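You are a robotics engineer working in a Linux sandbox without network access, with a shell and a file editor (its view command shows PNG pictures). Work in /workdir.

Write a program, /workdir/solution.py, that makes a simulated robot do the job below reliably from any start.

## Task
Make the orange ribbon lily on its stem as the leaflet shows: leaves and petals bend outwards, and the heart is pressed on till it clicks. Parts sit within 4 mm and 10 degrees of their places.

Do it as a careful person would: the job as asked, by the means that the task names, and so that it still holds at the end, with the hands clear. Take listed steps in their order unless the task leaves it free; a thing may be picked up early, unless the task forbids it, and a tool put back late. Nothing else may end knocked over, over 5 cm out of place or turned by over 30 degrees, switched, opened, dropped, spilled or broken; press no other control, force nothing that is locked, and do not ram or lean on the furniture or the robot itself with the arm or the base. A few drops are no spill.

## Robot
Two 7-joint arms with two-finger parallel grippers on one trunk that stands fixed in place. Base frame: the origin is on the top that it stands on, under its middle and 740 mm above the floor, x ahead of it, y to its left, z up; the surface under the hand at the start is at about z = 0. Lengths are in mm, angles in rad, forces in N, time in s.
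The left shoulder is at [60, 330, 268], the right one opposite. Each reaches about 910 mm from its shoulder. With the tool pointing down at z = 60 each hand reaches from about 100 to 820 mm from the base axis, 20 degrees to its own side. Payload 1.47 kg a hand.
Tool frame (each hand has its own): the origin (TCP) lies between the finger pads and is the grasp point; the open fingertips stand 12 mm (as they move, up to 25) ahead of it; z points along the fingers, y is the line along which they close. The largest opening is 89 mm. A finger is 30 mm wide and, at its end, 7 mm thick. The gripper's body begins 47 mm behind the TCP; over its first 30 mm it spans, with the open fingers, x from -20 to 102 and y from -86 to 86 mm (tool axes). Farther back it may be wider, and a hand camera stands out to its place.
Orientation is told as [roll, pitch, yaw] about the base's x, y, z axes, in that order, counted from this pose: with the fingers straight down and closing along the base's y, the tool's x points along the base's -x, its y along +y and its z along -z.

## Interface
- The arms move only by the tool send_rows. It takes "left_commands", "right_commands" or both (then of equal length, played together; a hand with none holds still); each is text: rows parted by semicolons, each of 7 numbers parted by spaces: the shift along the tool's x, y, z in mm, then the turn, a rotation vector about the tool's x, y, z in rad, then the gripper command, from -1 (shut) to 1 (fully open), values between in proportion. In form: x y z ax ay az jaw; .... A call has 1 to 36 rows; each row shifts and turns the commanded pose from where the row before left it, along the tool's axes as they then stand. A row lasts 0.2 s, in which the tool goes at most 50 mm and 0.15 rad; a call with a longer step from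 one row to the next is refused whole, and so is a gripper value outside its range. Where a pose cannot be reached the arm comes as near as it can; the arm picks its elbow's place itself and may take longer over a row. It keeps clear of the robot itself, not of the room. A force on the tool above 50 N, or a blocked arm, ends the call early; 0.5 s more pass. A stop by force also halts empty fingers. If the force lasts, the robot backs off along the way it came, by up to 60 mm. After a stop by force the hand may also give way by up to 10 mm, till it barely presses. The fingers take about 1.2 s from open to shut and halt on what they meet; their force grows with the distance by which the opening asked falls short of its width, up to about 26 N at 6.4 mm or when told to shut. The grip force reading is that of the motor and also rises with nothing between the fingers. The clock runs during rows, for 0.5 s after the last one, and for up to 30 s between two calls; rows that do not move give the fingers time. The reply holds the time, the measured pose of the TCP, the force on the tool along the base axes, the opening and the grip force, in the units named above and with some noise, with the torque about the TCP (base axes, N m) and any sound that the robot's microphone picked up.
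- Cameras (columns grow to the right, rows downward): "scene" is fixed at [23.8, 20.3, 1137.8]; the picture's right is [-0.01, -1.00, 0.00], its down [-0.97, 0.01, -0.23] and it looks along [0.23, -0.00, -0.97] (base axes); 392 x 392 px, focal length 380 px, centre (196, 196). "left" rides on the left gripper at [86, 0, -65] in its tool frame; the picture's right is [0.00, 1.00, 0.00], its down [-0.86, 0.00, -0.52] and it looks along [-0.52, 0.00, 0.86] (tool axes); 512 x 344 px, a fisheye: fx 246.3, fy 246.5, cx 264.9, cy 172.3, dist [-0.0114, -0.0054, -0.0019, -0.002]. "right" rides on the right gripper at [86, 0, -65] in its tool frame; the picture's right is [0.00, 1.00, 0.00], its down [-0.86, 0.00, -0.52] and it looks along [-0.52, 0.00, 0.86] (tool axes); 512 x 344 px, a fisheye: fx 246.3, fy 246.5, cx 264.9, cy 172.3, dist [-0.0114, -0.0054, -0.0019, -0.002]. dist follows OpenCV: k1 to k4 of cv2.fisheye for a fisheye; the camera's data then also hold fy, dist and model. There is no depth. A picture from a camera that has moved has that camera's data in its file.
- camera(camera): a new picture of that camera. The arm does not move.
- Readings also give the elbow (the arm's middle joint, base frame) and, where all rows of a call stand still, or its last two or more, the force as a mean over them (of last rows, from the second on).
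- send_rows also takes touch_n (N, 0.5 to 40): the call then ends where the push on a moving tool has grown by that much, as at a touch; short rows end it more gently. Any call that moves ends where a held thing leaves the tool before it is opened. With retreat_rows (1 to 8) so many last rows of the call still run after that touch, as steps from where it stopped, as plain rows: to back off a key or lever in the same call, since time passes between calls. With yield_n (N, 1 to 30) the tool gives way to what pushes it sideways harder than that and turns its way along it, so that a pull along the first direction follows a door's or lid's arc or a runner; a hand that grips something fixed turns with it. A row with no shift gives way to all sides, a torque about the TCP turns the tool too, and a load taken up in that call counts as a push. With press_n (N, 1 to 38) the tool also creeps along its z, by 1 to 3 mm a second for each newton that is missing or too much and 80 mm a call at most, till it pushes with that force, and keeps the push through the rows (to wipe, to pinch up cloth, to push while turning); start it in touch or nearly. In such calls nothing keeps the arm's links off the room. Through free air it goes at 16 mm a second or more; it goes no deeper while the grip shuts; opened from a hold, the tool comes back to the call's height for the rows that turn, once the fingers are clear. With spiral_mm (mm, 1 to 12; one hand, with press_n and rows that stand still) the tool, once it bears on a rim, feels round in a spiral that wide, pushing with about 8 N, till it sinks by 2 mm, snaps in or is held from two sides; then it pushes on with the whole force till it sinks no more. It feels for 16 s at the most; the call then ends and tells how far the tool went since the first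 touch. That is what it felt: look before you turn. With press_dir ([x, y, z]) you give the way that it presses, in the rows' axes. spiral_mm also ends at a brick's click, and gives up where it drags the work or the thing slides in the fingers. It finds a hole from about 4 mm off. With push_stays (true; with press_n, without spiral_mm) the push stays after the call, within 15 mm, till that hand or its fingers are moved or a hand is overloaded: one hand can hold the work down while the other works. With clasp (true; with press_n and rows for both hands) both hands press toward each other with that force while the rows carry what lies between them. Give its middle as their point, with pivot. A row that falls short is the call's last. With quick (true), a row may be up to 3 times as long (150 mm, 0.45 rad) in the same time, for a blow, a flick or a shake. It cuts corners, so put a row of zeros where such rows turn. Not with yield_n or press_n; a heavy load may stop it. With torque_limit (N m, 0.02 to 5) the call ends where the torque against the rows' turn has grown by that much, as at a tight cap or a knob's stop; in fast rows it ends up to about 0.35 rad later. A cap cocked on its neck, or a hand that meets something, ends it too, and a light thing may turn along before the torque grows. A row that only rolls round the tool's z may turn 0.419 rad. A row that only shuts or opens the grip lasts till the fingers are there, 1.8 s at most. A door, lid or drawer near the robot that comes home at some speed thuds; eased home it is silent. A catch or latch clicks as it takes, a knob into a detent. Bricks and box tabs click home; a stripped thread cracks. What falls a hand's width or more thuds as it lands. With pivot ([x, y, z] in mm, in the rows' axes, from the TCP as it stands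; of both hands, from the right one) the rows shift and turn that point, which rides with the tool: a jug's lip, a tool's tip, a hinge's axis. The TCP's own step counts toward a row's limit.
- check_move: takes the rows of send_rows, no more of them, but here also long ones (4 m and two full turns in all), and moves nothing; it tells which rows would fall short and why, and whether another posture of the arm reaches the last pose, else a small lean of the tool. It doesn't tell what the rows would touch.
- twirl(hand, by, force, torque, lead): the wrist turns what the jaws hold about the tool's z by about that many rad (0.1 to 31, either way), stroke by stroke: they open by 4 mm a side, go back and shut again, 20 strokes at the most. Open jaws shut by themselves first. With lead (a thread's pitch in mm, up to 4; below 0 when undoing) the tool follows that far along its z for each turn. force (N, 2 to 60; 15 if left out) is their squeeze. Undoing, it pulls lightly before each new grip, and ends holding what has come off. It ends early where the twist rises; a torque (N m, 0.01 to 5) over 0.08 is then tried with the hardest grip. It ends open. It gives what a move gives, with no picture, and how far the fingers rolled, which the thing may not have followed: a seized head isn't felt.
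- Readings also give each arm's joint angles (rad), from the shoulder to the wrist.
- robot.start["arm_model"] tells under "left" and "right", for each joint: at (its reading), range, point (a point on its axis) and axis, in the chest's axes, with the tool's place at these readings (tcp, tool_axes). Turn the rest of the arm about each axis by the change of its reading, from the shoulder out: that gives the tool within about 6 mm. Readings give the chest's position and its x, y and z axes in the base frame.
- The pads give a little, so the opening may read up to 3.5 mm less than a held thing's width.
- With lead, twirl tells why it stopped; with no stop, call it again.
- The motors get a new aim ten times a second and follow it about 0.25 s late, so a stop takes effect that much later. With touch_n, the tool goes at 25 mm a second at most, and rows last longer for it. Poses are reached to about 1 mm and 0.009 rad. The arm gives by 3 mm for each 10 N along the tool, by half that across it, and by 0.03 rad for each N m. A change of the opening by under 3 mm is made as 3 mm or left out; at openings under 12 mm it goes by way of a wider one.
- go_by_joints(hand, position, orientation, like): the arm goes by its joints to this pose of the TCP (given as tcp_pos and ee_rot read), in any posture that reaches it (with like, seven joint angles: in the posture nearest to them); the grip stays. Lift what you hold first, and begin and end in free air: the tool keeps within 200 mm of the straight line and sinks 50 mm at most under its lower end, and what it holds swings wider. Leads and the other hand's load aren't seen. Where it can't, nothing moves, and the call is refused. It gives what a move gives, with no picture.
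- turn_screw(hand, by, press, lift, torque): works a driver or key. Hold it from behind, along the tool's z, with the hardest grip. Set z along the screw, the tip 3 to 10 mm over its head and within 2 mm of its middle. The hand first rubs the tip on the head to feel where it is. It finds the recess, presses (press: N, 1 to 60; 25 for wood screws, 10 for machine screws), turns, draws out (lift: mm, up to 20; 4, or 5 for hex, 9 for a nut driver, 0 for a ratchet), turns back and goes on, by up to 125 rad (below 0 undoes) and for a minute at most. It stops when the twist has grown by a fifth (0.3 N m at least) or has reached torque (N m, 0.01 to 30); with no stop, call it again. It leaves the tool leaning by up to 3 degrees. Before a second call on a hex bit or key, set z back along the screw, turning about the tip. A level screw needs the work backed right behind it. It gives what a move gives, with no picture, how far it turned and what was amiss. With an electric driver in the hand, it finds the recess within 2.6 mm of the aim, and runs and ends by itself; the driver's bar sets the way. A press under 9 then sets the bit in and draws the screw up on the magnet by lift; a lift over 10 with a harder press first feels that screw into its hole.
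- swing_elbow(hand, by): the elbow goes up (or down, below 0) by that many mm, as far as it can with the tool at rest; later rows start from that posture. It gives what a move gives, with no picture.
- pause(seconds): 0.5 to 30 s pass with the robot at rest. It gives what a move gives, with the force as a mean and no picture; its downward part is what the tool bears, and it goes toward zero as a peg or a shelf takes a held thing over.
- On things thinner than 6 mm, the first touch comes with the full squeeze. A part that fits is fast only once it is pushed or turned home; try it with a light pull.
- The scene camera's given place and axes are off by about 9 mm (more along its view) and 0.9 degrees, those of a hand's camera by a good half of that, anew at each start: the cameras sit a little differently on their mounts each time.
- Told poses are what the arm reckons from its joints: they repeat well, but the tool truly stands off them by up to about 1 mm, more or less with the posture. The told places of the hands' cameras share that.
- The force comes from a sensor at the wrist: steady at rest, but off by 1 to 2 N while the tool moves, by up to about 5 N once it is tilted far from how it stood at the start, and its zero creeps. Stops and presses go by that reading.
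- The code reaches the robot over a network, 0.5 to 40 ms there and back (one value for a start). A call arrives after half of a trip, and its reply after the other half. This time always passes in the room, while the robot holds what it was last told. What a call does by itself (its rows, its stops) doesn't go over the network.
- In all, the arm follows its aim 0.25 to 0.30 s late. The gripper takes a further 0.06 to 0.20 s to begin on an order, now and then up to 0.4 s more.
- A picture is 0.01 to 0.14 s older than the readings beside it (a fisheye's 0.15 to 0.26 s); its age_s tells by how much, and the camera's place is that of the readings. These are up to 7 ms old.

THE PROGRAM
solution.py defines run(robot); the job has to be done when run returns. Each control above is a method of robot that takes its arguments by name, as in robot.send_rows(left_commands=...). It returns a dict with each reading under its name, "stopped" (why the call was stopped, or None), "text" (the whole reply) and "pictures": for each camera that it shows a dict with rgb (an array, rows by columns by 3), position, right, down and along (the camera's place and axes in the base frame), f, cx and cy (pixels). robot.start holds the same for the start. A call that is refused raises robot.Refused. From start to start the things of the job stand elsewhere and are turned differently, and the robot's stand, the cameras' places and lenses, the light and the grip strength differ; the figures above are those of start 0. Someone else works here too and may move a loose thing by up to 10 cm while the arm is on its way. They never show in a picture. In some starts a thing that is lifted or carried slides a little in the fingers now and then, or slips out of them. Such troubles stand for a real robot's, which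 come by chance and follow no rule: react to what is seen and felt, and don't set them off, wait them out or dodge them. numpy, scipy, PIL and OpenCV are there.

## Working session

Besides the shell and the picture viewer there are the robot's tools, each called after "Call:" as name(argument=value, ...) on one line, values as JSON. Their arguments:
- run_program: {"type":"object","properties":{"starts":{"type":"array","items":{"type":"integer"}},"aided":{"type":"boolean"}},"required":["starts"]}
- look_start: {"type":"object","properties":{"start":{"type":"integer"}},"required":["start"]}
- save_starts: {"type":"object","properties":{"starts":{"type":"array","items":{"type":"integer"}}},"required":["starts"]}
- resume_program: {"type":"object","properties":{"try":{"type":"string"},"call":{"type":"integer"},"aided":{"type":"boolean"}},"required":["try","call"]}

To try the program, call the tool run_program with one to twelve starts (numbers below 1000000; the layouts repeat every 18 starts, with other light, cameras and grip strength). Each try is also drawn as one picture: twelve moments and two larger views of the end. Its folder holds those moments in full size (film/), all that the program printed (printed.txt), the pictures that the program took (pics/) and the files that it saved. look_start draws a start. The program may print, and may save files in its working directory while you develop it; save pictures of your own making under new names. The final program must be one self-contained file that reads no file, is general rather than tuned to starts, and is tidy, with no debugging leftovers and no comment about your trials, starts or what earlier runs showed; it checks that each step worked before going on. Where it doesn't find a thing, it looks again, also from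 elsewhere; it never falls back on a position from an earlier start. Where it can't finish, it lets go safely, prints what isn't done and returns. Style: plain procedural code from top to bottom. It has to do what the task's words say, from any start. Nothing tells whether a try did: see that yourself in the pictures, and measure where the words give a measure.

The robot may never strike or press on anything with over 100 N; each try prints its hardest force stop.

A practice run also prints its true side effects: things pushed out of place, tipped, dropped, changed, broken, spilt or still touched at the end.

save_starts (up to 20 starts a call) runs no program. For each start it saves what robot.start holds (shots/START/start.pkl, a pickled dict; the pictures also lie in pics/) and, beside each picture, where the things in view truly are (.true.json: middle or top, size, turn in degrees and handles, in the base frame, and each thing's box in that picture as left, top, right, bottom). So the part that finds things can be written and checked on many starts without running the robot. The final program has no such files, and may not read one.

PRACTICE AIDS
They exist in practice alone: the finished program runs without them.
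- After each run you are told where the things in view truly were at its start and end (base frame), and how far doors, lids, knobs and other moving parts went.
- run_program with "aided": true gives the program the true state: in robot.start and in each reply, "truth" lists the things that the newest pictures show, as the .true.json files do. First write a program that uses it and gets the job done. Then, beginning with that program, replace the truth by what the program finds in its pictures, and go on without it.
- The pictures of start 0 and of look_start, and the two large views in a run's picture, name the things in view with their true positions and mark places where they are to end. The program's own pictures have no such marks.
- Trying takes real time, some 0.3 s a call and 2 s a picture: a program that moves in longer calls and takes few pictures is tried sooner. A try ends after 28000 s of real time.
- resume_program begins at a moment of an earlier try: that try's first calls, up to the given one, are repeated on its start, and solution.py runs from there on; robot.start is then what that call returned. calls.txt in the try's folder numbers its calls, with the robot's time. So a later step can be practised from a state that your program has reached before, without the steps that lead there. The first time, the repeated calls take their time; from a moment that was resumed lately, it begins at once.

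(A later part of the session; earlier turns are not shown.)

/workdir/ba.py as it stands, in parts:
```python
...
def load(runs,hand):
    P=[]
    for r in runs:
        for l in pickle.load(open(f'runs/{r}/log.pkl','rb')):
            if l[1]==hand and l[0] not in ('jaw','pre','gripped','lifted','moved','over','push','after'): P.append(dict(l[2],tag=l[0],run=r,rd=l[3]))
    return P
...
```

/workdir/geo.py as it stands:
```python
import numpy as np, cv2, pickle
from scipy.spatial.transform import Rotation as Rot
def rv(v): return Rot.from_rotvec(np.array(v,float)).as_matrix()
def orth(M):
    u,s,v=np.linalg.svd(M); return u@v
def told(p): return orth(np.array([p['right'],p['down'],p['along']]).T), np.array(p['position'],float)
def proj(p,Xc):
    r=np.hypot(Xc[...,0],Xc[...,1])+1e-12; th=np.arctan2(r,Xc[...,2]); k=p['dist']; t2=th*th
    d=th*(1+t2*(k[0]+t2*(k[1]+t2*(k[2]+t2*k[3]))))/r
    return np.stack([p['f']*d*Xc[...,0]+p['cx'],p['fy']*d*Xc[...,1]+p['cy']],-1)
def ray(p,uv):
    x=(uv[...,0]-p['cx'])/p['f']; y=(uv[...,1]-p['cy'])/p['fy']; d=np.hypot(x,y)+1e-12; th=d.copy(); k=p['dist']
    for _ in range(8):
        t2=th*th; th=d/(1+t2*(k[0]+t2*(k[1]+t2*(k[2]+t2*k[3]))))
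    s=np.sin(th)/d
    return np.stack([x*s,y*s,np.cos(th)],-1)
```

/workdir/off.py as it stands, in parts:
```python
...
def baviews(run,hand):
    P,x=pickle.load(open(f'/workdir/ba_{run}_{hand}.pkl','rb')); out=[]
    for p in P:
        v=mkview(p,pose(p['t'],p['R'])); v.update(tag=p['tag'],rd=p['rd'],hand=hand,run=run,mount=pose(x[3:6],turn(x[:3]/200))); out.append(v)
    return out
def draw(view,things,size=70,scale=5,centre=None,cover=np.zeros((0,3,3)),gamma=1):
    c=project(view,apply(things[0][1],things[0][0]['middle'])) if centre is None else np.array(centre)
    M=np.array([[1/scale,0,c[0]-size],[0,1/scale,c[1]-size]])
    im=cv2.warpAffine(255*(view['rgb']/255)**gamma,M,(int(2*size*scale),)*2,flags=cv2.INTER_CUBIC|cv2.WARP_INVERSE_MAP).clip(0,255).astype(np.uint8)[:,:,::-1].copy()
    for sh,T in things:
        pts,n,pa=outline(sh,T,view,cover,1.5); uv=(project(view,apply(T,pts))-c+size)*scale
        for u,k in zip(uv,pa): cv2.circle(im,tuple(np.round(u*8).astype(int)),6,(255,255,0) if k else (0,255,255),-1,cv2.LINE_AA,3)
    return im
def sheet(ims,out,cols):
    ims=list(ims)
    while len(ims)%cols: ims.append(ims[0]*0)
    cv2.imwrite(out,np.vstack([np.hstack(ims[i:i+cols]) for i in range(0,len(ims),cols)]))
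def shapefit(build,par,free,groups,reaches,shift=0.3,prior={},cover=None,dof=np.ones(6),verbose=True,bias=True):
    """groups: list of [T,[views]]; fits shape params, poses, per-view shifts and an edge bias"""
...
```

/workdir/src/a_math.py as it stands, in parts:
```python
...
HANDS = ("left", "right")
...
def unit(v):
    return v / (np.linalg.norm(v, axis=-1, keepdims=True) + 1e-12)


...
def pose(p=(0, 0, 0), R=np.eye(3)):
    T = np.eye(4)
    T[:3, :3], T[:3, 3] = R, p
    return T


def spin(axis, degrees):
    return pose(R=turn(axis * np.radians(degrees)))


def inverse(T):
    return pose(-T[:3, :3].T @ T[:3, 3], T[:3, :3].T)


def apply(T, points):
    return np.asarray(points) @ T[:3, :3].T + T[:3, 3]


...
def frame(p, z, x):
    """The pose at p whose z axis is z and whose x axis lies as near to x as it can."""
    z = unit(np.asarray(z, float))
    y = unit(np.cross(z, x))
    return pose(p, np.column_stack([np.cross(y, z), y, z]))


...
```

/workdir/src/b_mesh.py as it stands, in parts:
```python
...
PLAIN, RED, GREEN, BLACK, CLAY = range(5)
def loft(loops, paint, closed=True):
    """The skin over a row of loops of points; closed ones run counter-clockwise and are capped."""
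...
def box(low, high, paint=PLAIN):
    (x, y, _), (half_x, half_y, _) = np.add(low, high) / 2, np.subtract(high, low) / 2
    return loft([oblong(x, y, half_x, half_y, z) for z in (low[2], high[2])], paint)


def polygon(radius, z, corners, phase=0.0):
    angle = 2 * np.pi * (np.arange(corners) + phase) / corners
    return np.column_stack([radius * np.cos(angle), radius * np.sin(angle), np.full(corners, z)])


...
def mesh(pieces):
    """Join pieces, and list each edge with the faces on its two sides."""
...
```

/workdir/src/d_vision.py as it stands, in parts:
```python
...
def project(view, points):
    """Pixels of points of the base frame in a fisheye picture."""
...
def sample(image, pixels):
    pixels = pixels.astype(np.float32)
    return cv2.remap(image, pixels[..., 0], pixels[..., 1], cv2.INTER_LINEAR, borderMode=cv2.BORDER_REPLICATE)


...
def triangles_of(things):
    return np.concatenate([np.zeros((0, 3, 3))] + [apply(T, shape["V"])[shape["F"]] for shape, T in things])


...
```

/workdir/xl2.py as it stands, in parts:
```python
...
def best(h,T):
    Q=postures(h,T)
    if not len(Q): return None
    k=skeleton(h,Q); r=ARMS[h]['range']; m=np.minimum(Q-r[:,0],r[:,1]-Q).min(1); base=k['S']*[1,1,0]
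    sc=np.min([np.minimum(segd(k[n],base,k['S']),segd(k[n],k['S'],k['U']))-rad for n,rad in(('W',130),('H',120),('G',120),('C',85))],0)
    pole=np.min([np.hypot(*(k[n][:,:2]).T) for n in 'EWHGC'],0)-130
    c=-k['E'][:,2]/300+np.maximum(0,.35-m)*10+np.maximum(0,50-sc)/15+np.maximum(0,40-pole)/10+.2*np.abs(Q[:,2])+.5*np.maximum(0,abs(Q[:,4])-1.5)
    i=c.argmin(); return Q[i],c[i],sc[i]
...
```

```bash
cd /workdir && cat > t.py <<'E'
from off import *
import sys
L=baviews('006_start0','left'); R=baviews('006_start0','right')
def crops(V,tag,c,size,scale,out,cols):
    ims=[]
    for i,v in enumerate(V):
        if v['tag']==tag:
            im=draw(v,[],size,scale,centre=project(v,np.array(c,float)),gamma=.8); cv2.putText(im,str(i),(4,16),0,.55,(0,255,255),1); ims.append(im[::-1,::-1])
    sheet(ims,out,cols)
crops(L,'wide',[288,312,32],60,3.3,'v/a.png',4)
crops(L,'lwide',[357,496,8],60,3.3,'v/b.png',4)
E
python t.py; cat ba.py | head -70
```

```text
from geo import *
import sys,scipy.sparse as sp
from scipy.optimize import least_squares
def load(runs,hand):
    P=[]
    for r in runs:
        for l in pickle.load(open(f'runs/{r}/log.pkl','rb')):
            if l[1]==hand and l[0] not in ('jaw','pre','gripped','lifted','moved','over','push','after'): P.append(dict(l[2],tag=l[0],run=r,rd=l[3]))
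    return P
def planematch(P):
    # rectify onto z=0 / z=14 and match patches
    tracks=[]
    sift=cv2.SIFT_create(contrastThreshold=0.012,enable_precise_upscale=True)
    K=[];
    for p in P:
        g=cv2.cvtColor(p['rgb'],cv2.COLOR_RGB2GRAY)
        m=(cv2.GaussianBlur(p['rgb'].max(2),(0,0),1.5)>62).astype(np.uint8); m=cv2.erode(cv2.morphologyEx(m,cv2.MORPH_CLOSE,np.ones((13,13))),np.ones((13,13)))
        k,d=sift.detectAndCompute(g,m); keep=[i for i,a in enumerate(k) if a.size<7]
        uv=np.array([k[i].pt for i in keep]); d=d[keep]; d=np.sqrt(d/d.sum(1,keepdims=True))
        R,t=told(p); K.append((uv,d,ray(p,uv)@R.T,t))
    M=[]
    for i in range(len(P)):
        for j in range(i):
            a,b=K[i],K[j]; base=b[3]-a[3]
            if np.linalg.norm(base)<15: continue
            s=a[1]@b[1].T; n=np.cross(base,a[2]); n/=np.linalg.norm(n,axis=1,keepdims=True)
            s[np.abs(n@b[2].T)>0.06]=0
            o=np.argsort(-s,1)[:,:2]; r=np.arange(len(s)); d1=np.sqrt(2-2*s[r,o[:,0]].clip(0,1)); d2=np.sqrt(2-2*s[r,o[:,1]].clip(0,1))
            ok=(d1<.6*d2)&(d1<.33)&(s.argmax(0)[o[:,0]]==r)
            for q in np.where(ok)[0]: M.append((i,j,*a[0][q],*b[0][o[q,0]]))
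    return np.array(M)
def solve(P,M,sp_=0.5,sr=0.001,intr=False):
    I=M[:,0].astype(int);J=M[:,1].astype(int); n=len(P)
    Rs=np.array([told(p)[0] for p in P]); ts=np.array([told(p)[1] for p in P])
    def cams(x):
        e=x[10:].reshape(n,6)
        R=Rs@rv(x[:3]/200); t=ts+Rs@x[3:6]
        return Rot.from_rotvec(e[:,:3]*sr).as_matrix()@R, t+e[:,3:]*sp_
    def res(x,full=False):
        p=dict(P[0])
        if intr: p['f']+=x[6];p['fy']+=x[6];p['cx']+=x[7];p['cy']+=x[8]
        R,t=cams(x); a=np.einsum('nij,nj->ni',R[I],ray(p,M[:,2:4])); b=np.einsum('nij,nj->ni',R[J],ray(p,M[:,4:6])); B=t[J]-t[I]
        e=np.einsum('ni,ni->n',np.cross(B,a),b)/np.sqrt((np.cross(B,a)**2).sum(1)+(np.cross(B,b)**2).sum(1))*246
        return e
    x=np.zeros(10+6*n)
    for sig in (4,2,1,.5,.4,.3,.3,.3):
        e=res(x); Jm=np.array([(res(x+1e-4*d)-e)/1e-4 for d in np.eye(len(x))]).T
        w=1/(1+(e/sig)**2)**2/sig**2/2; pr=np.r_[[1e-3]*6,[1e-2]*4,np.ones(6*n)]
        H=Jm.T@(Jm*w[:,None])+np.diag(pr); x-=np.linalg.solve(H,Jm.T@(w*e)+pr*x)
    e=res(x); sd=np.sqrt(np.diag(np.linalg.inv(H)))
    print('n',len(M),'med',np.median(abs(e)).round(3),'rot',(x[:3]/200).round(4),'t',x[3:6].round(2),'intr',x[6:9].round(2),'sd',sd[:9].round(2))
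    return x,cams(x)
if __name__=='__main__':
 for run in sys.argv[1:]:
  for hand in('left','right'):
    P=load([run],hand); M=planematch(P); print(run,hand,len(P),len(M),P[0]['f'],P[0]['cx'],P[0]['cy'],P[0]['dist'])
    solve(P,M,1e-3,1e-6); solve(P,M,intr=True); x,c=solve(P,M)
    print(np.std(x[10:].reshape(-1,6),0))
    for p,R,t in zip(P,*c): p['R']=R;p['t']=t
    pickle.dump((P,x),open(f'ba_{run}_{hand}.pkl','wb'))
```

View /workdir/v/a.png

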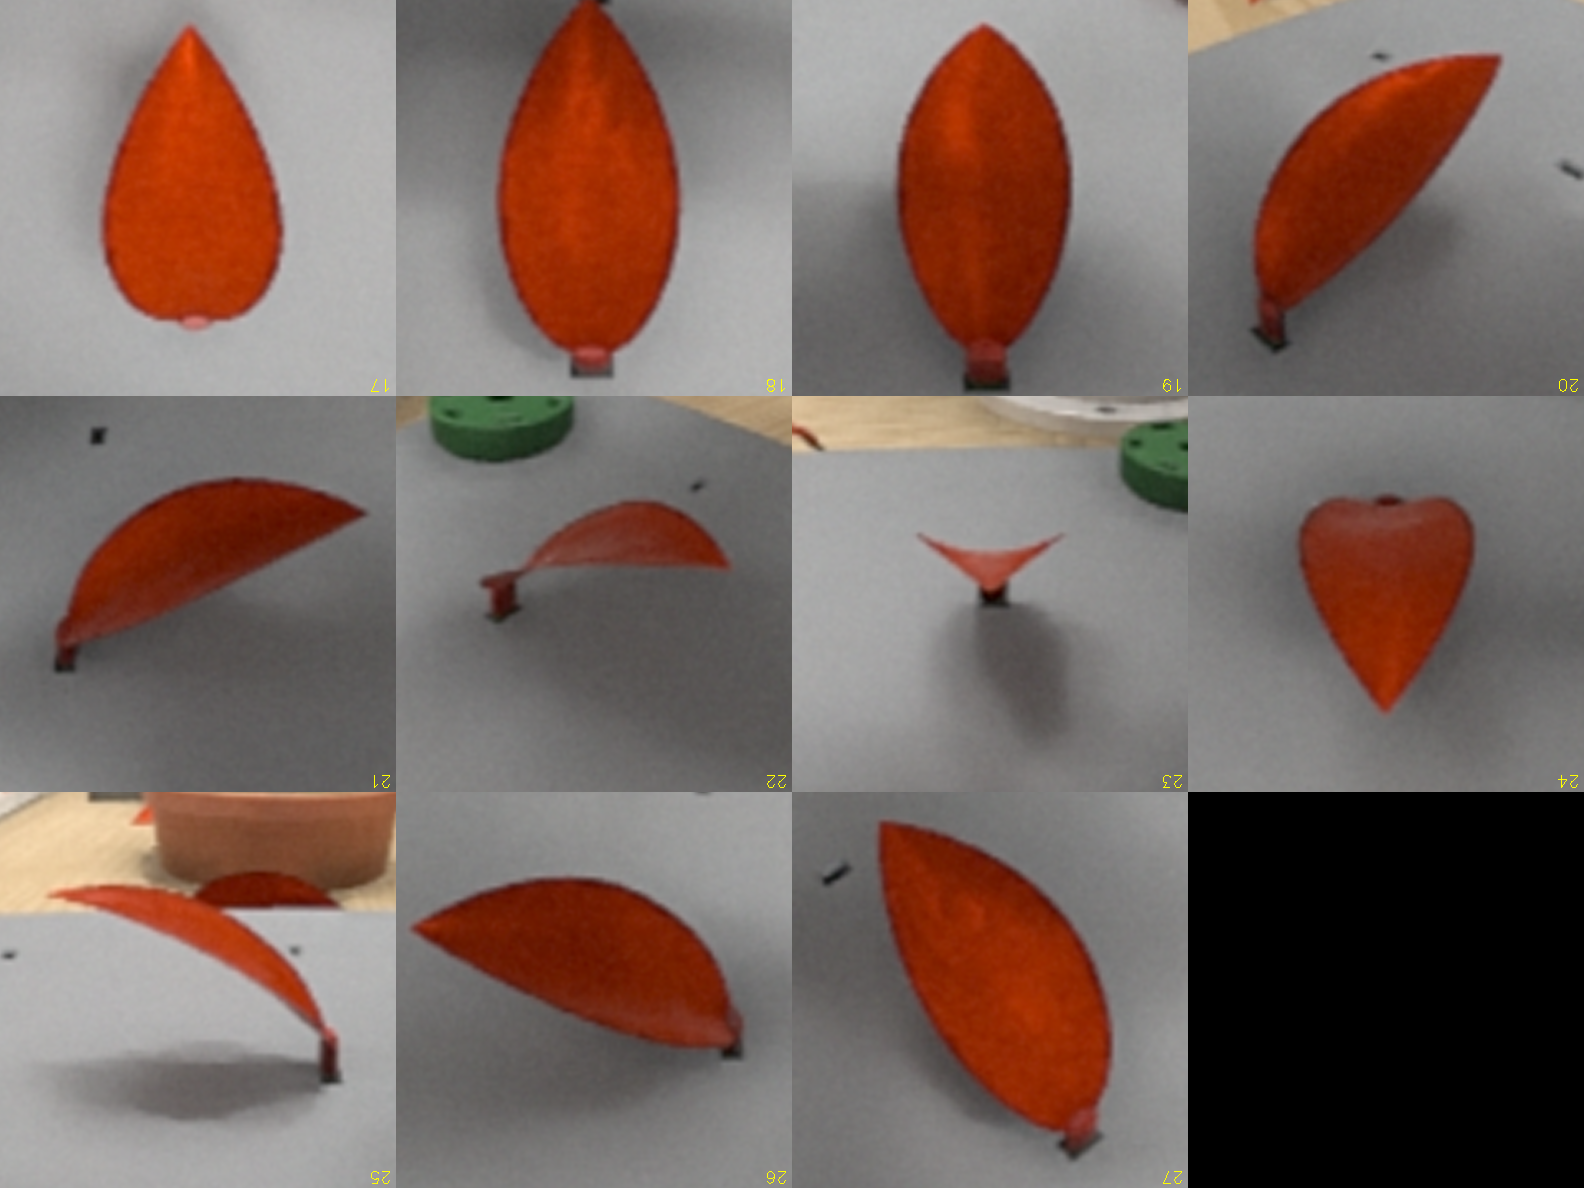

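View /workdir/v/b.png

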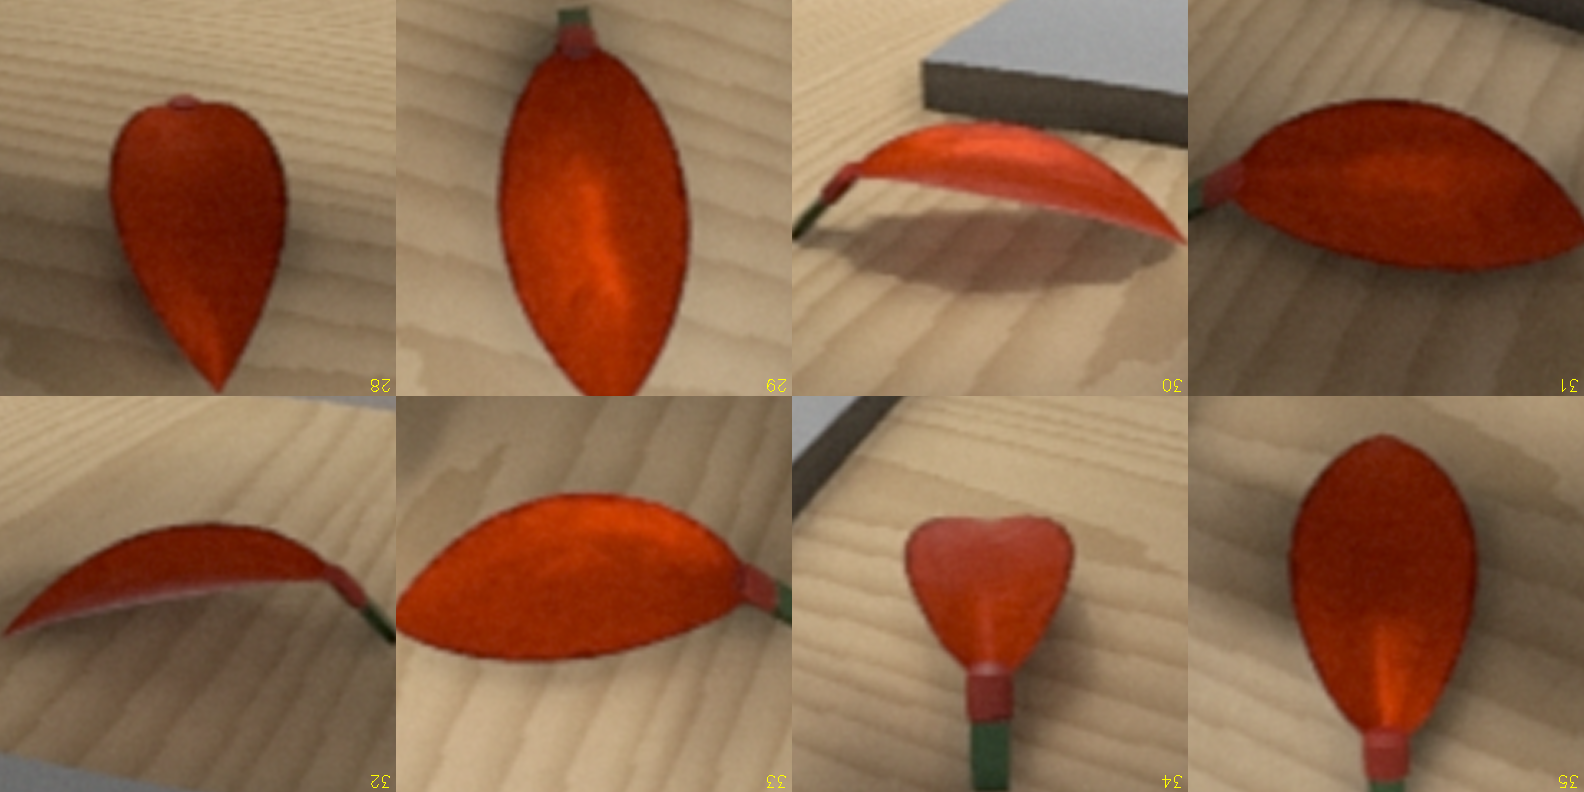

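```bash
cd /workdir && cat > shp.py <<'E'
from off import *
from scipy.interpolate import CubicSpline
def blade(p,paint=RED):
    s=(1-np.cos(np.linspace(0,np.pi,19)))/2*.5+.5*np.linspace(0,1,19)
    fine=np.linspace(0,1,201); a=np.radians(p['a0']+(p['a1']-p['a0'])*fine+4*p['a2']*fine*(1-fine))
    way=np.column_stack([np.sin(a),0*a,np.cos(a)]); sp=np.vstack([[0,0,0],np.cumsum((way[1:]+way[:-1])/2,0)/200*p['L']])+[p['x0'],0,p['z0']]
    c=np.array([np.interp(s,fine,k) for k in sp.T]).T; ang=np.interp(s,fine,a); n=np.column_stack([-np.cos(ang),0*ang,np.sin(ang)])
    w=CubicSpline([0,.1,.28,.5,.72,.9,1],[p['w%d'%i] for i in range(7)])(s)
    v=np.linspace(-1,1,7)
    cup=p['cup']*w+p['cup2']*w*w/15
    loops=c[:,None]+w[:,None,None]*v[None,:,None]*Y+cup[:,None,None]*(abs(v)**p['m'])[None,:,None]*n[:,None]
    tab=box([-p['tx'],-p['ty'],0],[p['tx'],p['ty'],p['tz']],GREEN)
    collar=loft([polygon(1,z,12)*[k*p['cx'],k*p['cy'],1] for z,k in((p['tz'],1),(p['cz'],1),(p['cz']+p['ct'],.4))],paint)
    return [loft(loops,paint,False),tab,collar]
def lying(tip,foot,roll=0):
    pass
E
cat > t.py <<'E'
from shp import *
L=baviews('006_start0','left')+baviews('006_start18','left')
p=dict(L=66,a0=35,a1=85,a2=0,x0=0,z0=19,w0=2.5,w1=8,w2=13.5,w3=15,w4=11,w5=4.5,w6=.2,cup=.25,cup2=0,m=2,tx=1.25,ty=3,tz=12,cx=2,cy=3.5,cz=19,ct=1.5)
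sh=mesh(blade(p)); print(sh['V'].min(0),sh['V'].max(0))
def at(c,yaw,tilt):
    R=(spin(Z,yaw)@spin(Y,tilt))[:3,:3]; return pose(np.array(c)-R@sh['middle'],R)
A=at([288,312,29],9,3); B=at([357,496,1],-154,44)
V1=[v for v in L if v['tag']=='wide']; V2=[v for v in L if v['tag']=='lwide']
sheet([draw(v,[(sh,A)],62,3,gamma=.8) for v in V1[:11:2]]+[draw(v,[(sh,B)],62,3,gamma=.8) for v in V2[:6]],'v/a.png',4)
E
python t.py
```

```text
[ -2.        -15.1149199   0.       ] [55.36110645 15.1149199  51.22157609]
```

View /workdir/v/a.png

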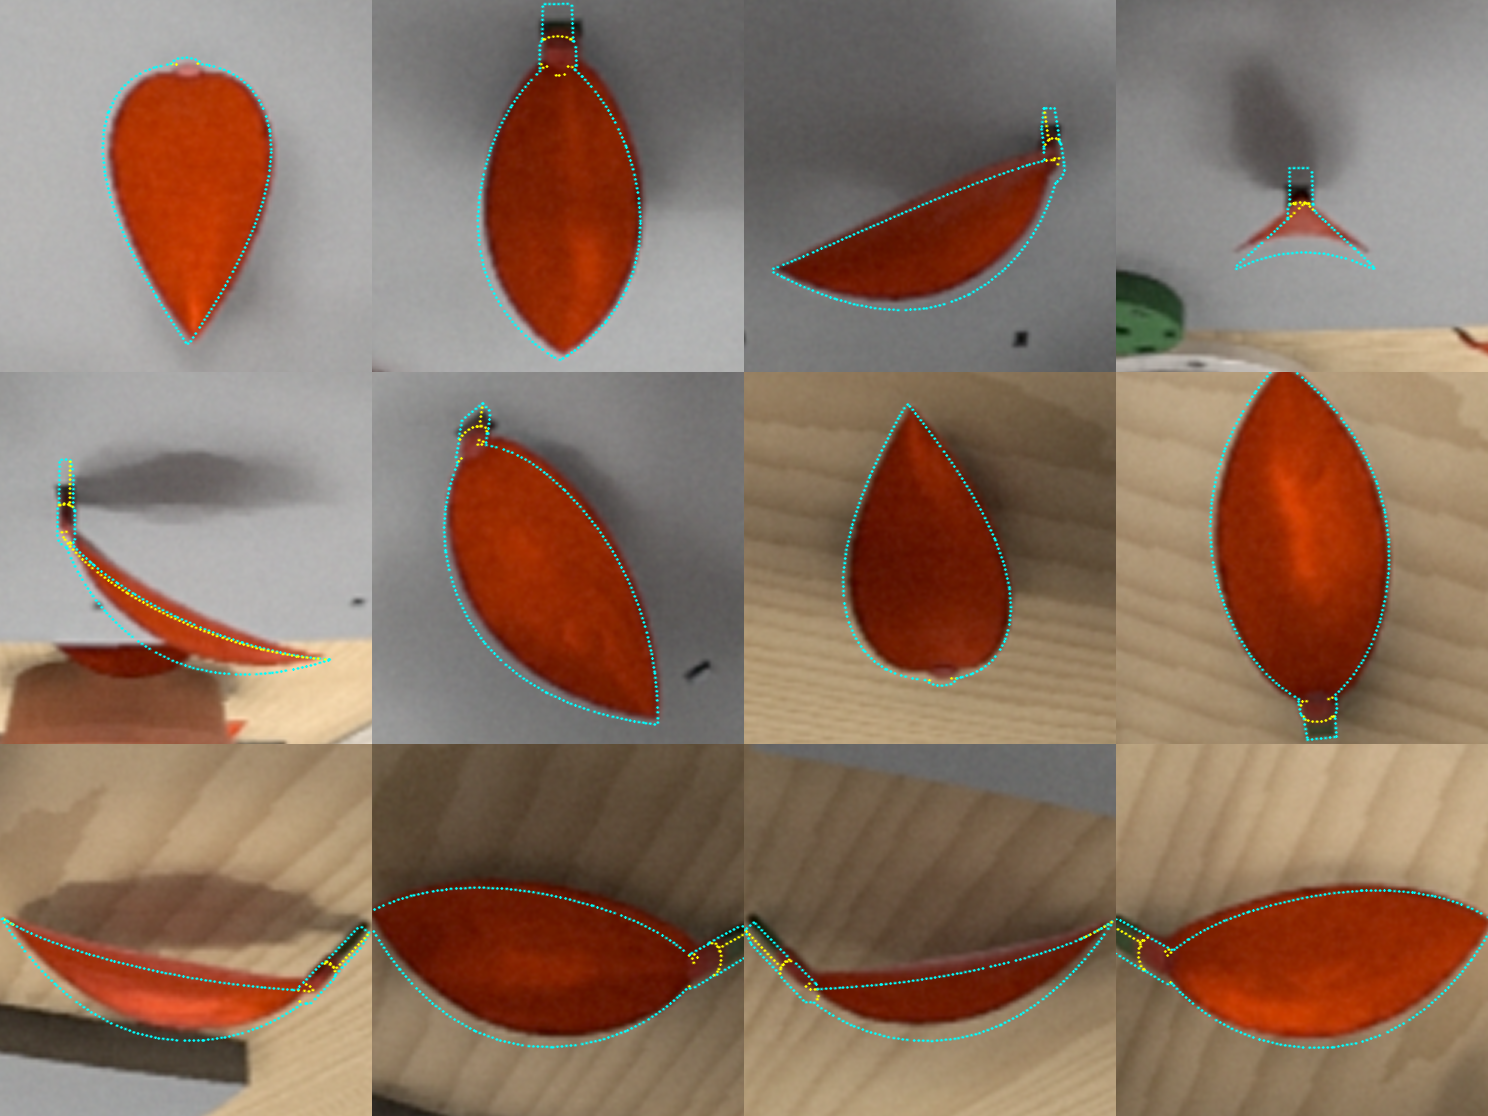

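```bash
cd /workdir && cat >> shp.py <<'E'
def at(sh,c,yaw,tilt):
    R=(spin(Z,yaw)@spin(Y,tilt))[:3,:3]; return pose(np.array(c)-R@sh['middle'],R)
def told(T,sh):
    R=T[:3,:3]; e=Rotation.from_matrix(R).as_euler('ZYX',degrees=True); W=apply(T,sh['V'])
    return f"c {apply(T,sh['middle']).round(2)} foot {T[:3,3].round(2)} ypr {e.round(2)} zmin {W[:,2].min():.2f}"
RACK=triangles_of([(mesh([box([0,-600,-5],[700,600,14])]),np.eye(4))])
NONE=np.zeros((0,3,3))
ALL=[v for r in('006_start0','006_start18') for h in HANDS for v in baviews(r,h)]
def tagged(tag,run,hand=None): return [v for v in ALL if v['tag']==tag and v['run']==run and hand in(None,v['hand'])]
RUNS=('006_start0','006_start18')
E
cat > t.py <<'E'
from shp import *
p=dict(L=66,a0=40,a1=80,a2=0,x0=0,z0=18.5,w0=2.5,w1=8,w2=13.5,w3=15,w4=11,w5=4.5,w6=.2,cup=.22,cup2=0,m=2,tx=1.25,ty=3,tz=12,cx=1.7,cy=3.5,cz=18.5,ct=1.5)
sh=mesh(blade(p))
G=[[at(sh,[288,312,29],9,3),tagged('wide',r)] for r in RUNS]+[[at(sh,[357,496,1],-154,44),tagged('lwide',r)] for r in RUNS]
free=[k for k in p if k not in('w6','cup2','m','x0')]
p=shapefit(blade,p,free,G,[6,6,4,4,3,3,2,2,2,2],cover=lambda v:RACK if v['tag']=='wide' else NONE,prior=dict(a0=20,a1=20,a2=10,cup=.3,tx=.5,ty=.5))
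p=shapefit(blade,p,list(p),G,[2,2,2,2],cover=lambda v:RACK if v['tag']=='wide' else NONE,prior=dict(a0=20,a1=20,a2=10,cup=.3,tx=.5,ty=.5,cup2=.1,m=.5,w6=.2,x0=.5))
sh=mesh(blade(p)); print(sh['V'].min(0),sh['V'].max(0))
for g in G: print(told(g[0],sh), np.std([v['sh'][id(g)] for v in g[1]],0).round(2))
pickle.dump(p,open('par_wide.pkl','wb'))
sheet([draw(v,[(sh,G[0][0])],62,3,gamma=.8,cover=RACK) for v in G[0][1][:11:2]]+[draw(v,[(sh,G[2][0])],62,3,gamma=.8) for v in G[2][1][:6]],'v/a.png',4)
sheet([draw(v,[(sh,G[k][0])],20,9,gamma=.7,centre=project(v,apply(G[k][0],[0,0,12]))) for k in (2,3) for v in G[k][1]],'v/b.png',4)
E
time python t.py
```

```text
med 0.147 bias -0.335 L=65.955(0.11) a0=37.263(0.54) a1=75.933(0.52) a2=1.300(0.37) z0=17.847(0.16) w0=3.431(0.10) w1=8.942(0.06) w2=13.929(0.03) w3=15.202(0.03) w4=11.394(0.03) w5=5.081(0.04) cup=0.271(0.00) tx=1.361(0.07) ty=3.108(0.04) tz=11.505(0.17) cx=2.140(0.05) cy=3.802(0.04) cz=17.492(0.20) ct=2.411(0.19)
med 0.135 bias -0.301 L=65.704(0.27) a0=34.233(0.82) a1=74.053(0.68) a2=4.267(0.45) x0=0.532(0.14) z0=17.254(0.22) w0=3.277(0.22) w1=8.709(0.13) w2=13.842(0.05) w3=15.222(0.03) w4=11.436(0.05) w5=5.174(0.07) w6=0.398(0.10) cup=0.414(0.02) cup2=-0.122(0.01) m=1.506(0.12) tx=1.336(0.08) ty=3.097(0.04) tz=11.473(0.15) cx=2.120(0.05) cy=3.785(0.04) cz=17.694(0.19) ct=2.223(0.19)
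[ -2.11978328 -15.33428303   0.        ] [54.52751967 15.33428303 52.48862574]
c [287.89 312.52  27.34] foot [260.74 308.14   2.46] ypr [ 9.08  2.91 -0.09] zmin 2.39 [0.24 0.26]
c [288.04 312.12  27.84] foot [260.83 307.74   3.03] ypr [ 9.08  3.04 -0.06] zmin 2.95 [0.22 0.21]
c [ 3.5771e+02  4.9637e+02 -3.3000e-01] foot [391.18 512.31  -1.05] ypr [-154.36   43.93    0.26] zmin -1.99 [0.21 0.35]
c [3.5772e+02 4.9568e+02 7.0000e-02] foot [391.21 511.61  -0.6 ] ypr [-154.37   44.      0.26] zmin -1.54 [0.24 0.36]
real	0m7.549s
user	0m11.751s
sys	0m1.248s
```

View /workdir/v/b.png

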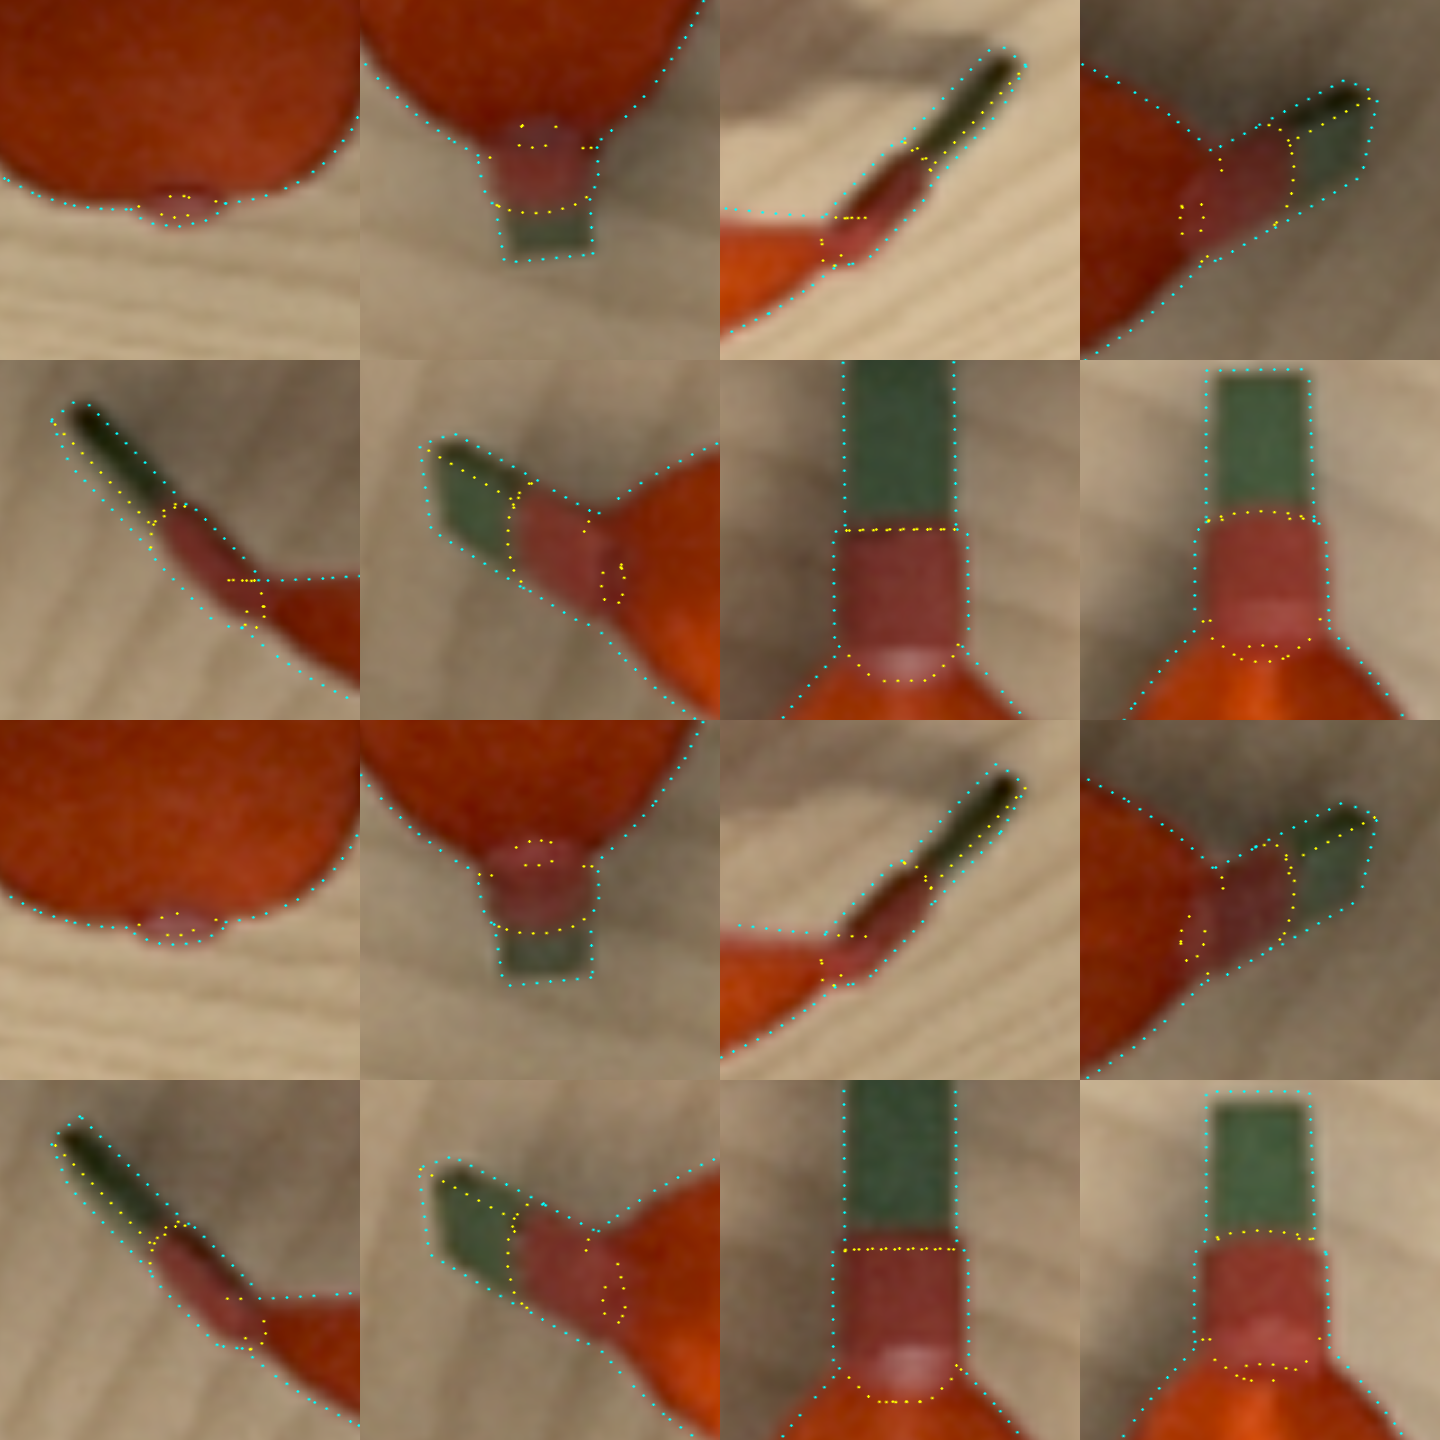

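```bash
cd /workdir && cat > t.py <<'E'
from shp import *
w=pickle.load(open('par_wide.pkl','rb')); w.update(cup=.27,cup2=0,m=1.8,x0=0,z0=17.8)
def scaled(k,**kw):
    p=dict(w); p.update({f'w{i}':w[f'w{i}']*k for i in range(1,6)}); p.update(kw); return p
P=dict(long=scaled(27/31,L=88,a0=25,a1=68,a2=0),short=scaled(22/31,L=52,a0=40,a1=80,a2=0),upr=scaled(25/31,L=56,a0=8,a1=42,a2=0))
ims=[]
for k,c,tag,c2,y2,t2,tag2,paint in(('long',[377,-171,40],'leaf',[501,-248,1],-56,70,'llong',GREEN),('short',[367,-229,24],'leaf',[300,-429,2],147,67,'lshort',GREEN),('upr',[273,-171,37],'upr',[356,-31,1],0,76,'lupr',RED)):
    sh=mesh(blade(P[k],paint)); print(k,sh['V'].max(0)-sh['V'].min(0))
    ims+=[draw(v,[(sh,at(sh,c,0,3.5))],75,2.1,gamma=.7,cover=RACK) for v in tagged(tag,RUNS[0])[1:8:2][:3]]
    ims+=[draw(v,[(sh,at(sh,c2,y2,t2))],75,2.1,gamma=.7) for v in tagged(tag2,RUNS[0])[:2]]
pickle.dump(P,open('par0.pkl','wb'))
sheet(ims,'v/a.png',5)
E
time python t.py
```

```text
long [64.46511997 26.73769227 77.06309856]
short [46.24408603 21.82410004 43.38095024]
upr [25.44066782 24.77225538 67.88366551]
real	0m2.925s
user	0m1.570s
sys	0m1.464s
```

View /workdir/v/a.png

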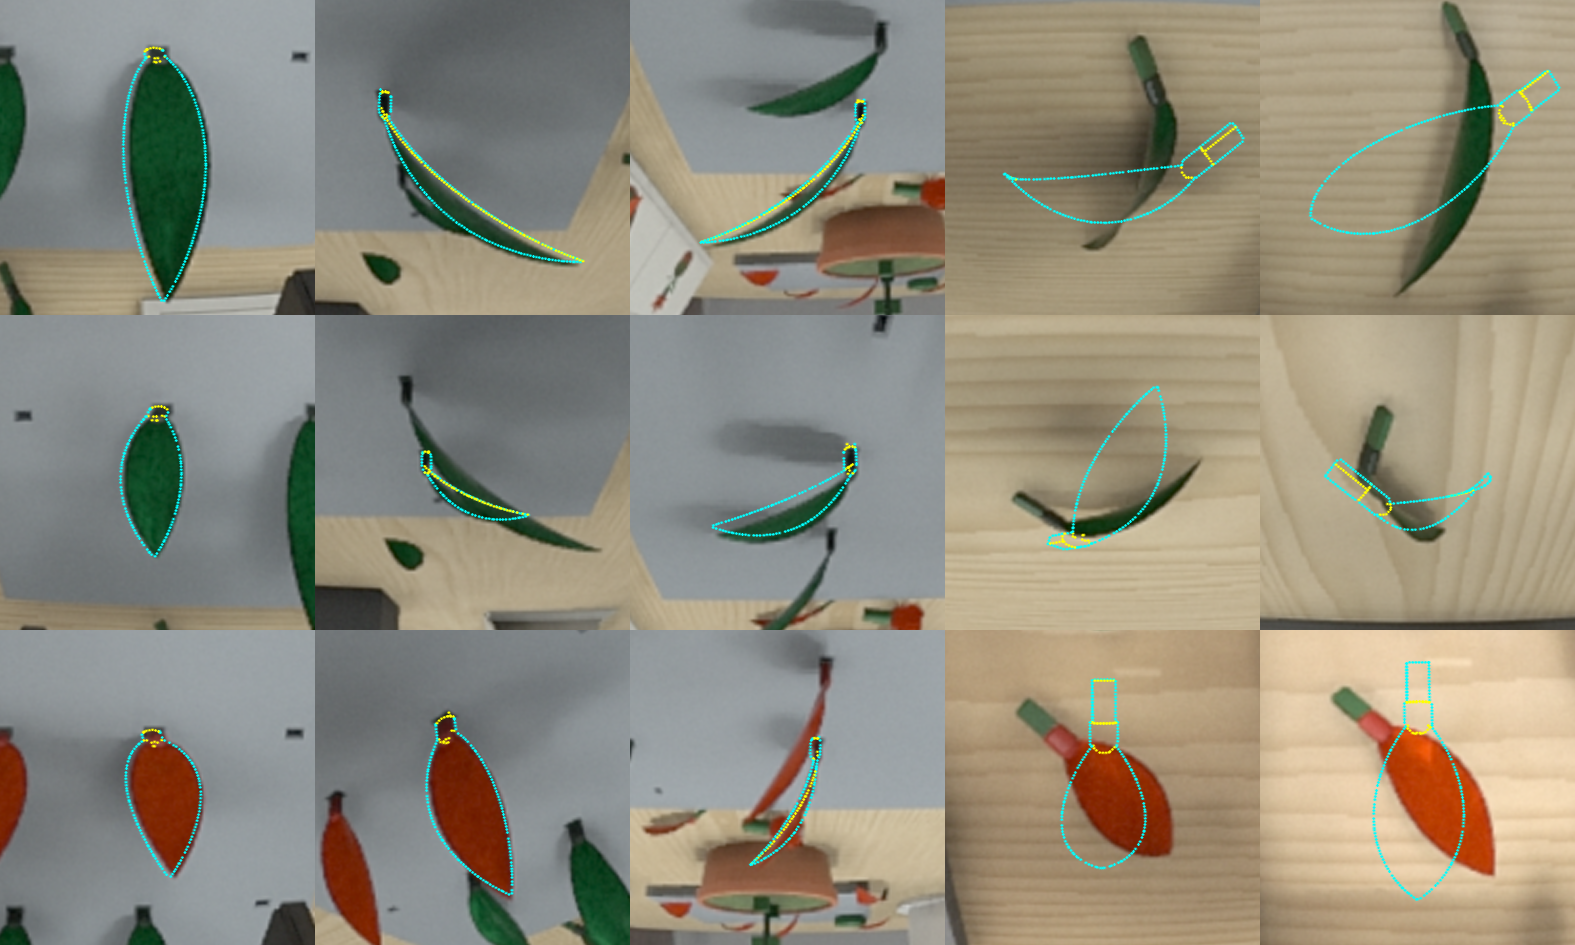

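```bash
cd /workdir && cat > t.py <<'E'
from shp import *
P=pickle.load(open('par0.pkl','rb'))
PR=dict(a0=20,a1=20,a2=10,cup=.3,tx=.5,ty=.5,cup2=.1,m=.5,w6=.2,x0=.5)
ims=[]; GG={}
for k,c,tag,c2,tag2,paint in(('long',[377,-171,40],'leaf',[501,-248,1],'llong',GREEN),('short',[367,-229,24],'leaf',[300,-429,2],'lshort',GREEN),('upr',[273,-171,37],'upr',[356,-31,1],'lupr',RED)):
    b=lambda p:blade(p,paint); sh=mesh(b(P[k]))
    G=[[at(sh,c,0,3.5),tagged(tag,r)] for r in RUNS]
    free='L a0 a1 a2 w1 w2 w3 w4 w5 cup'.split()
    P[k]=shapefit(b,P[k],free,G,[5,4,3,3,2,2,2],cover=lambda v:RACK,prior=PR); sh=mesh(b(P[k]))
    for g in G: print(k,told(g[0],sh))
    # lying one: search yaw, roll by paint overlap
    V=tagged(tag2,RUNS[0]); pts=sh['centroid'][::3]; best=[]
    ch=unit(sh['V'][sh['V'][:,2].argmax()]*[1,0,1]); base=frame([0,0,0],np.cross(ch,Y),ch)
    for yaw in range(0,360,8):
        for roll in range(-100,101,20):
            R=(spin(Z,yaw)@spin(X,roll)@inverse(base))[:3,:3]; W=pts@R.T; W0=sh['V']@R.T; off=np.array([*c2[:2],0])-[*(sh['middle']@R.T)[:2],W0[:,2].min()+1]
            for dx in(-4,0,4):
              for dy in(-4,0,4):
                s=0
                for v in V:
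                    pp=sample(v['paint'][...,1:3],project(v,W+off+[dx,dy,0])[None])[0]; s+=pp.max(1).mean()
                best.append((s,yaw,roll,pose(off+[dx,dy,0],R)))
    best.sort(key=lambda b:-b[0]); print(best[0][:3],len(V))
    G+=[[best[0][3].copy(),tagged(tag2,r)] for r in RUNS]
    shapefit(b,P[k],[],G[2:],[12,10,8,6,5,4,3,3,2],prior=PR)
    P[k]=shapefit(b,P[k],free+['z0','w0','w6','ty','tz','cz'],G,[3,2,2,2,2],cover=lambda v:RACK if v['tag']==tag else NONE,prior=PR); sh=mesh(b(P[k]))
    for g in G: print(k,told(g[0],sh))
    print(sh['V'].max(0)-sh['V'].min(0))
    ims+=[draw(v,[(sh,G[2][0])],65,2.4,gamma=.7) for v in G[2][1][:5]]; GG[k]=[g[0] for g in G]
pickle.dump((P,GG),open('par1.pkl','wb'))
sheet(ims,'v/a.png',5)
E
time python t.py
```

```text
med 0.143 bias -0.215 L=88.948(0.24) a0=27.261(1.34) a1=72.851(1.29) a2=0.728(0.34) w1=7.525(0.09) w2=11.991(0.05) w3=13.197(0.04) w4=10.000(0.04) w5=4.519(0.05) cup=0.241(0.01)
long c [ 376.93 -169.76   41.46] foot [ 345.4  -169.85    4.25] ypr [ 0.11 -1.33 -0.04] zmin 4.22
long c [ 377.6  -171.44   40.95] foot [ 345.89 -171.56    3.9 ] ypr [ 0.09 -1.05 -0.1 ] zmin 3.87
(np.float32(2.0982838), 168, 80) 5
med 0.805 bias -0.009 
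med 0.223 bias -0.22 L=87.939(0.30) a0=25.321(0.69) a1=69.523(0.69) a2=-0.067(0.35) w1=7.684(0.10) w2=12.047(0.05) w3=13.208(0.04) w4=9.977(0.05) w5=4.578(0.06) cup=0.245(0.01) z0=19.075(0.38) w0=2.660(0.22) w6=0.510(0.09) ty=3.672(0.12) tz=10.863(0.31) cz=18.526(0.42)
long c [ 376.32 -169.74   41.26] foot [ 344.36 -169.82    3.82] ypr [ 0.11  2.2  -0.02] zmin 3.77
long c [ 376.97 -171.4    40.76] foot [ 344.83 -171.47    3.48] ypr [ 0.06  2.48 -0.06] zmin 3.42
long c [ 498.96 -245.95    3.05] foot [ 546.87 -257.22    2.96] ypr [-144.6    20.18   72.98] zmin -1.56
long c [ 497.2  -246.89    4.66] foot [ 545.44 -256.64    5.95] ypr [-141.02   16.03   78.93] zmin -2.65
[65.23485283 26.58380162 77.27664331]
med 0.143 bias -0.114 L=51.535(0.21) a0=38.260(1.48) a1=76.516(1.48) a2=0.790(0.80) w1=6.745(0.10) w2=9.883(0.07) w3=10.621(0.06) w4=8.014(0.06) w5=3.704(0.08) cup=0.302(0.02)
short c [ 366.19 -227.64   26.15] foot [ 344.33 -227.67    5.22] ypr [0.12 3.94 0.05] zmin 5.12
short c [ 366.75 -229.59   25.62] foot [ 344.78 -229.67    4.8 ] ypr [ 0.14  4.23 -0.06] zmin 4.69
(np.float32(2.47391), 288, -60) 5
med 0.94 bias -0.027 
med 0.263 bias -0.116 L=51.198(0.21) a0=36.914(1.13) a1=75.004(1.04) a2=0.555(0.80) w1=6.743(0.10) w2=9.854(0.06) w3=10.647(0.05) w4=8.046(0.06) w5=3.799(0.08) cup=0.302(0.02) z0=17.102(0.37) w0=2.656(0.23) w6=0.564(0.11) ty=3.235(0.12) tz=10.156(0.37) cz=17.230(0.37)
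short c [ 365.9  -227.63   26.61] foot [ 343.94 -227.65    6.09] ypr [0.13 5.6  0.09] zmin 5.96
short c [ 366.46 -229.58   26.08] foot [ 344.39 -229.66    5.68] ypr [ 0.13  5.9  -0.07] zmin 5.54
short c [ 300.64 -428.5     4.  ] foot [ 290.62 -400.32    1.06] ypr [-113.05   18.97  -63.89] zmin -2.12
short c [ 301.05 -429.52    2.75] foot [ 291.28 -401.29   -0.58] ypr [-112.59   19.89  -61.65] zmin -3.71
[43.94931229 21.44436388 45.13043316]
med 0.158 bias -0.178 L=55.931(0.21) a0=16.978(1.40) a1=31.343(1.32) a2=1.382(0.73) w1=7.289(0.10) w2=11.190(0.06) w3=12.116(0.05) w4=9.155(0.05) w5=4.157(0.08) cup=0.260(0.01)
upr c [ 271.75 -169.95   39.39] foot [ 259.6  -170.03    5.67] ypr [ 0.07  2.34 -0.12] zmin 5.61
upr c [ 272.28 -171.65   38.68] foot [ 260.04 -171.77    4.99] ypr [-0.02  2.5  -0.2 ] zmin 4.92
(np.float32(3.797372), 40, -40) 5
med 0.219 bias -0.132 
med 0.159 bias -0.175 L=54.748(0.20) a0=17.464(0.66) a1=30.368(0.64) a2=0.934(0.51) w1=7.717(0.08) w2=11.283(0.04) w3=12.117(0.04) w4=9.145(0.05) w5=4.257(0.07) cup=0.262(0.01) z0=18.556(0.17) w0=3.775(0.16) w6=0.577(0.10) ty=3.022(0.05) tz=11.075(0.11) cz=17.697(0.14)
upr c [ 271.6  -169.95   39.38] foot [ 259.46 -170.04    5.83] ypr [ 0.06  3.14 -0.13] zmin 5.75
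upr c [ 272.13 -171.65   38.67] foot [ 259.89 -171.76    5.15] ypr [-0.04  3.32 -0.19] zmin 5.07
upr c [355.62 -30.65   0.86] foot [328.51 -53.85   0.63] ypr [-19.66  53.78 -65.01] zmin -2.07
upr c [355.36 -31.01   1.1 ] foot [328.24 -54.19   0.85] ypr [-19.58  53.88 -64.85] zmin -1.84
[24.809352   24.49669981 68.3303388 ]
real	1m18.974s
user	1m22.225s
sys	0m1.464s
```

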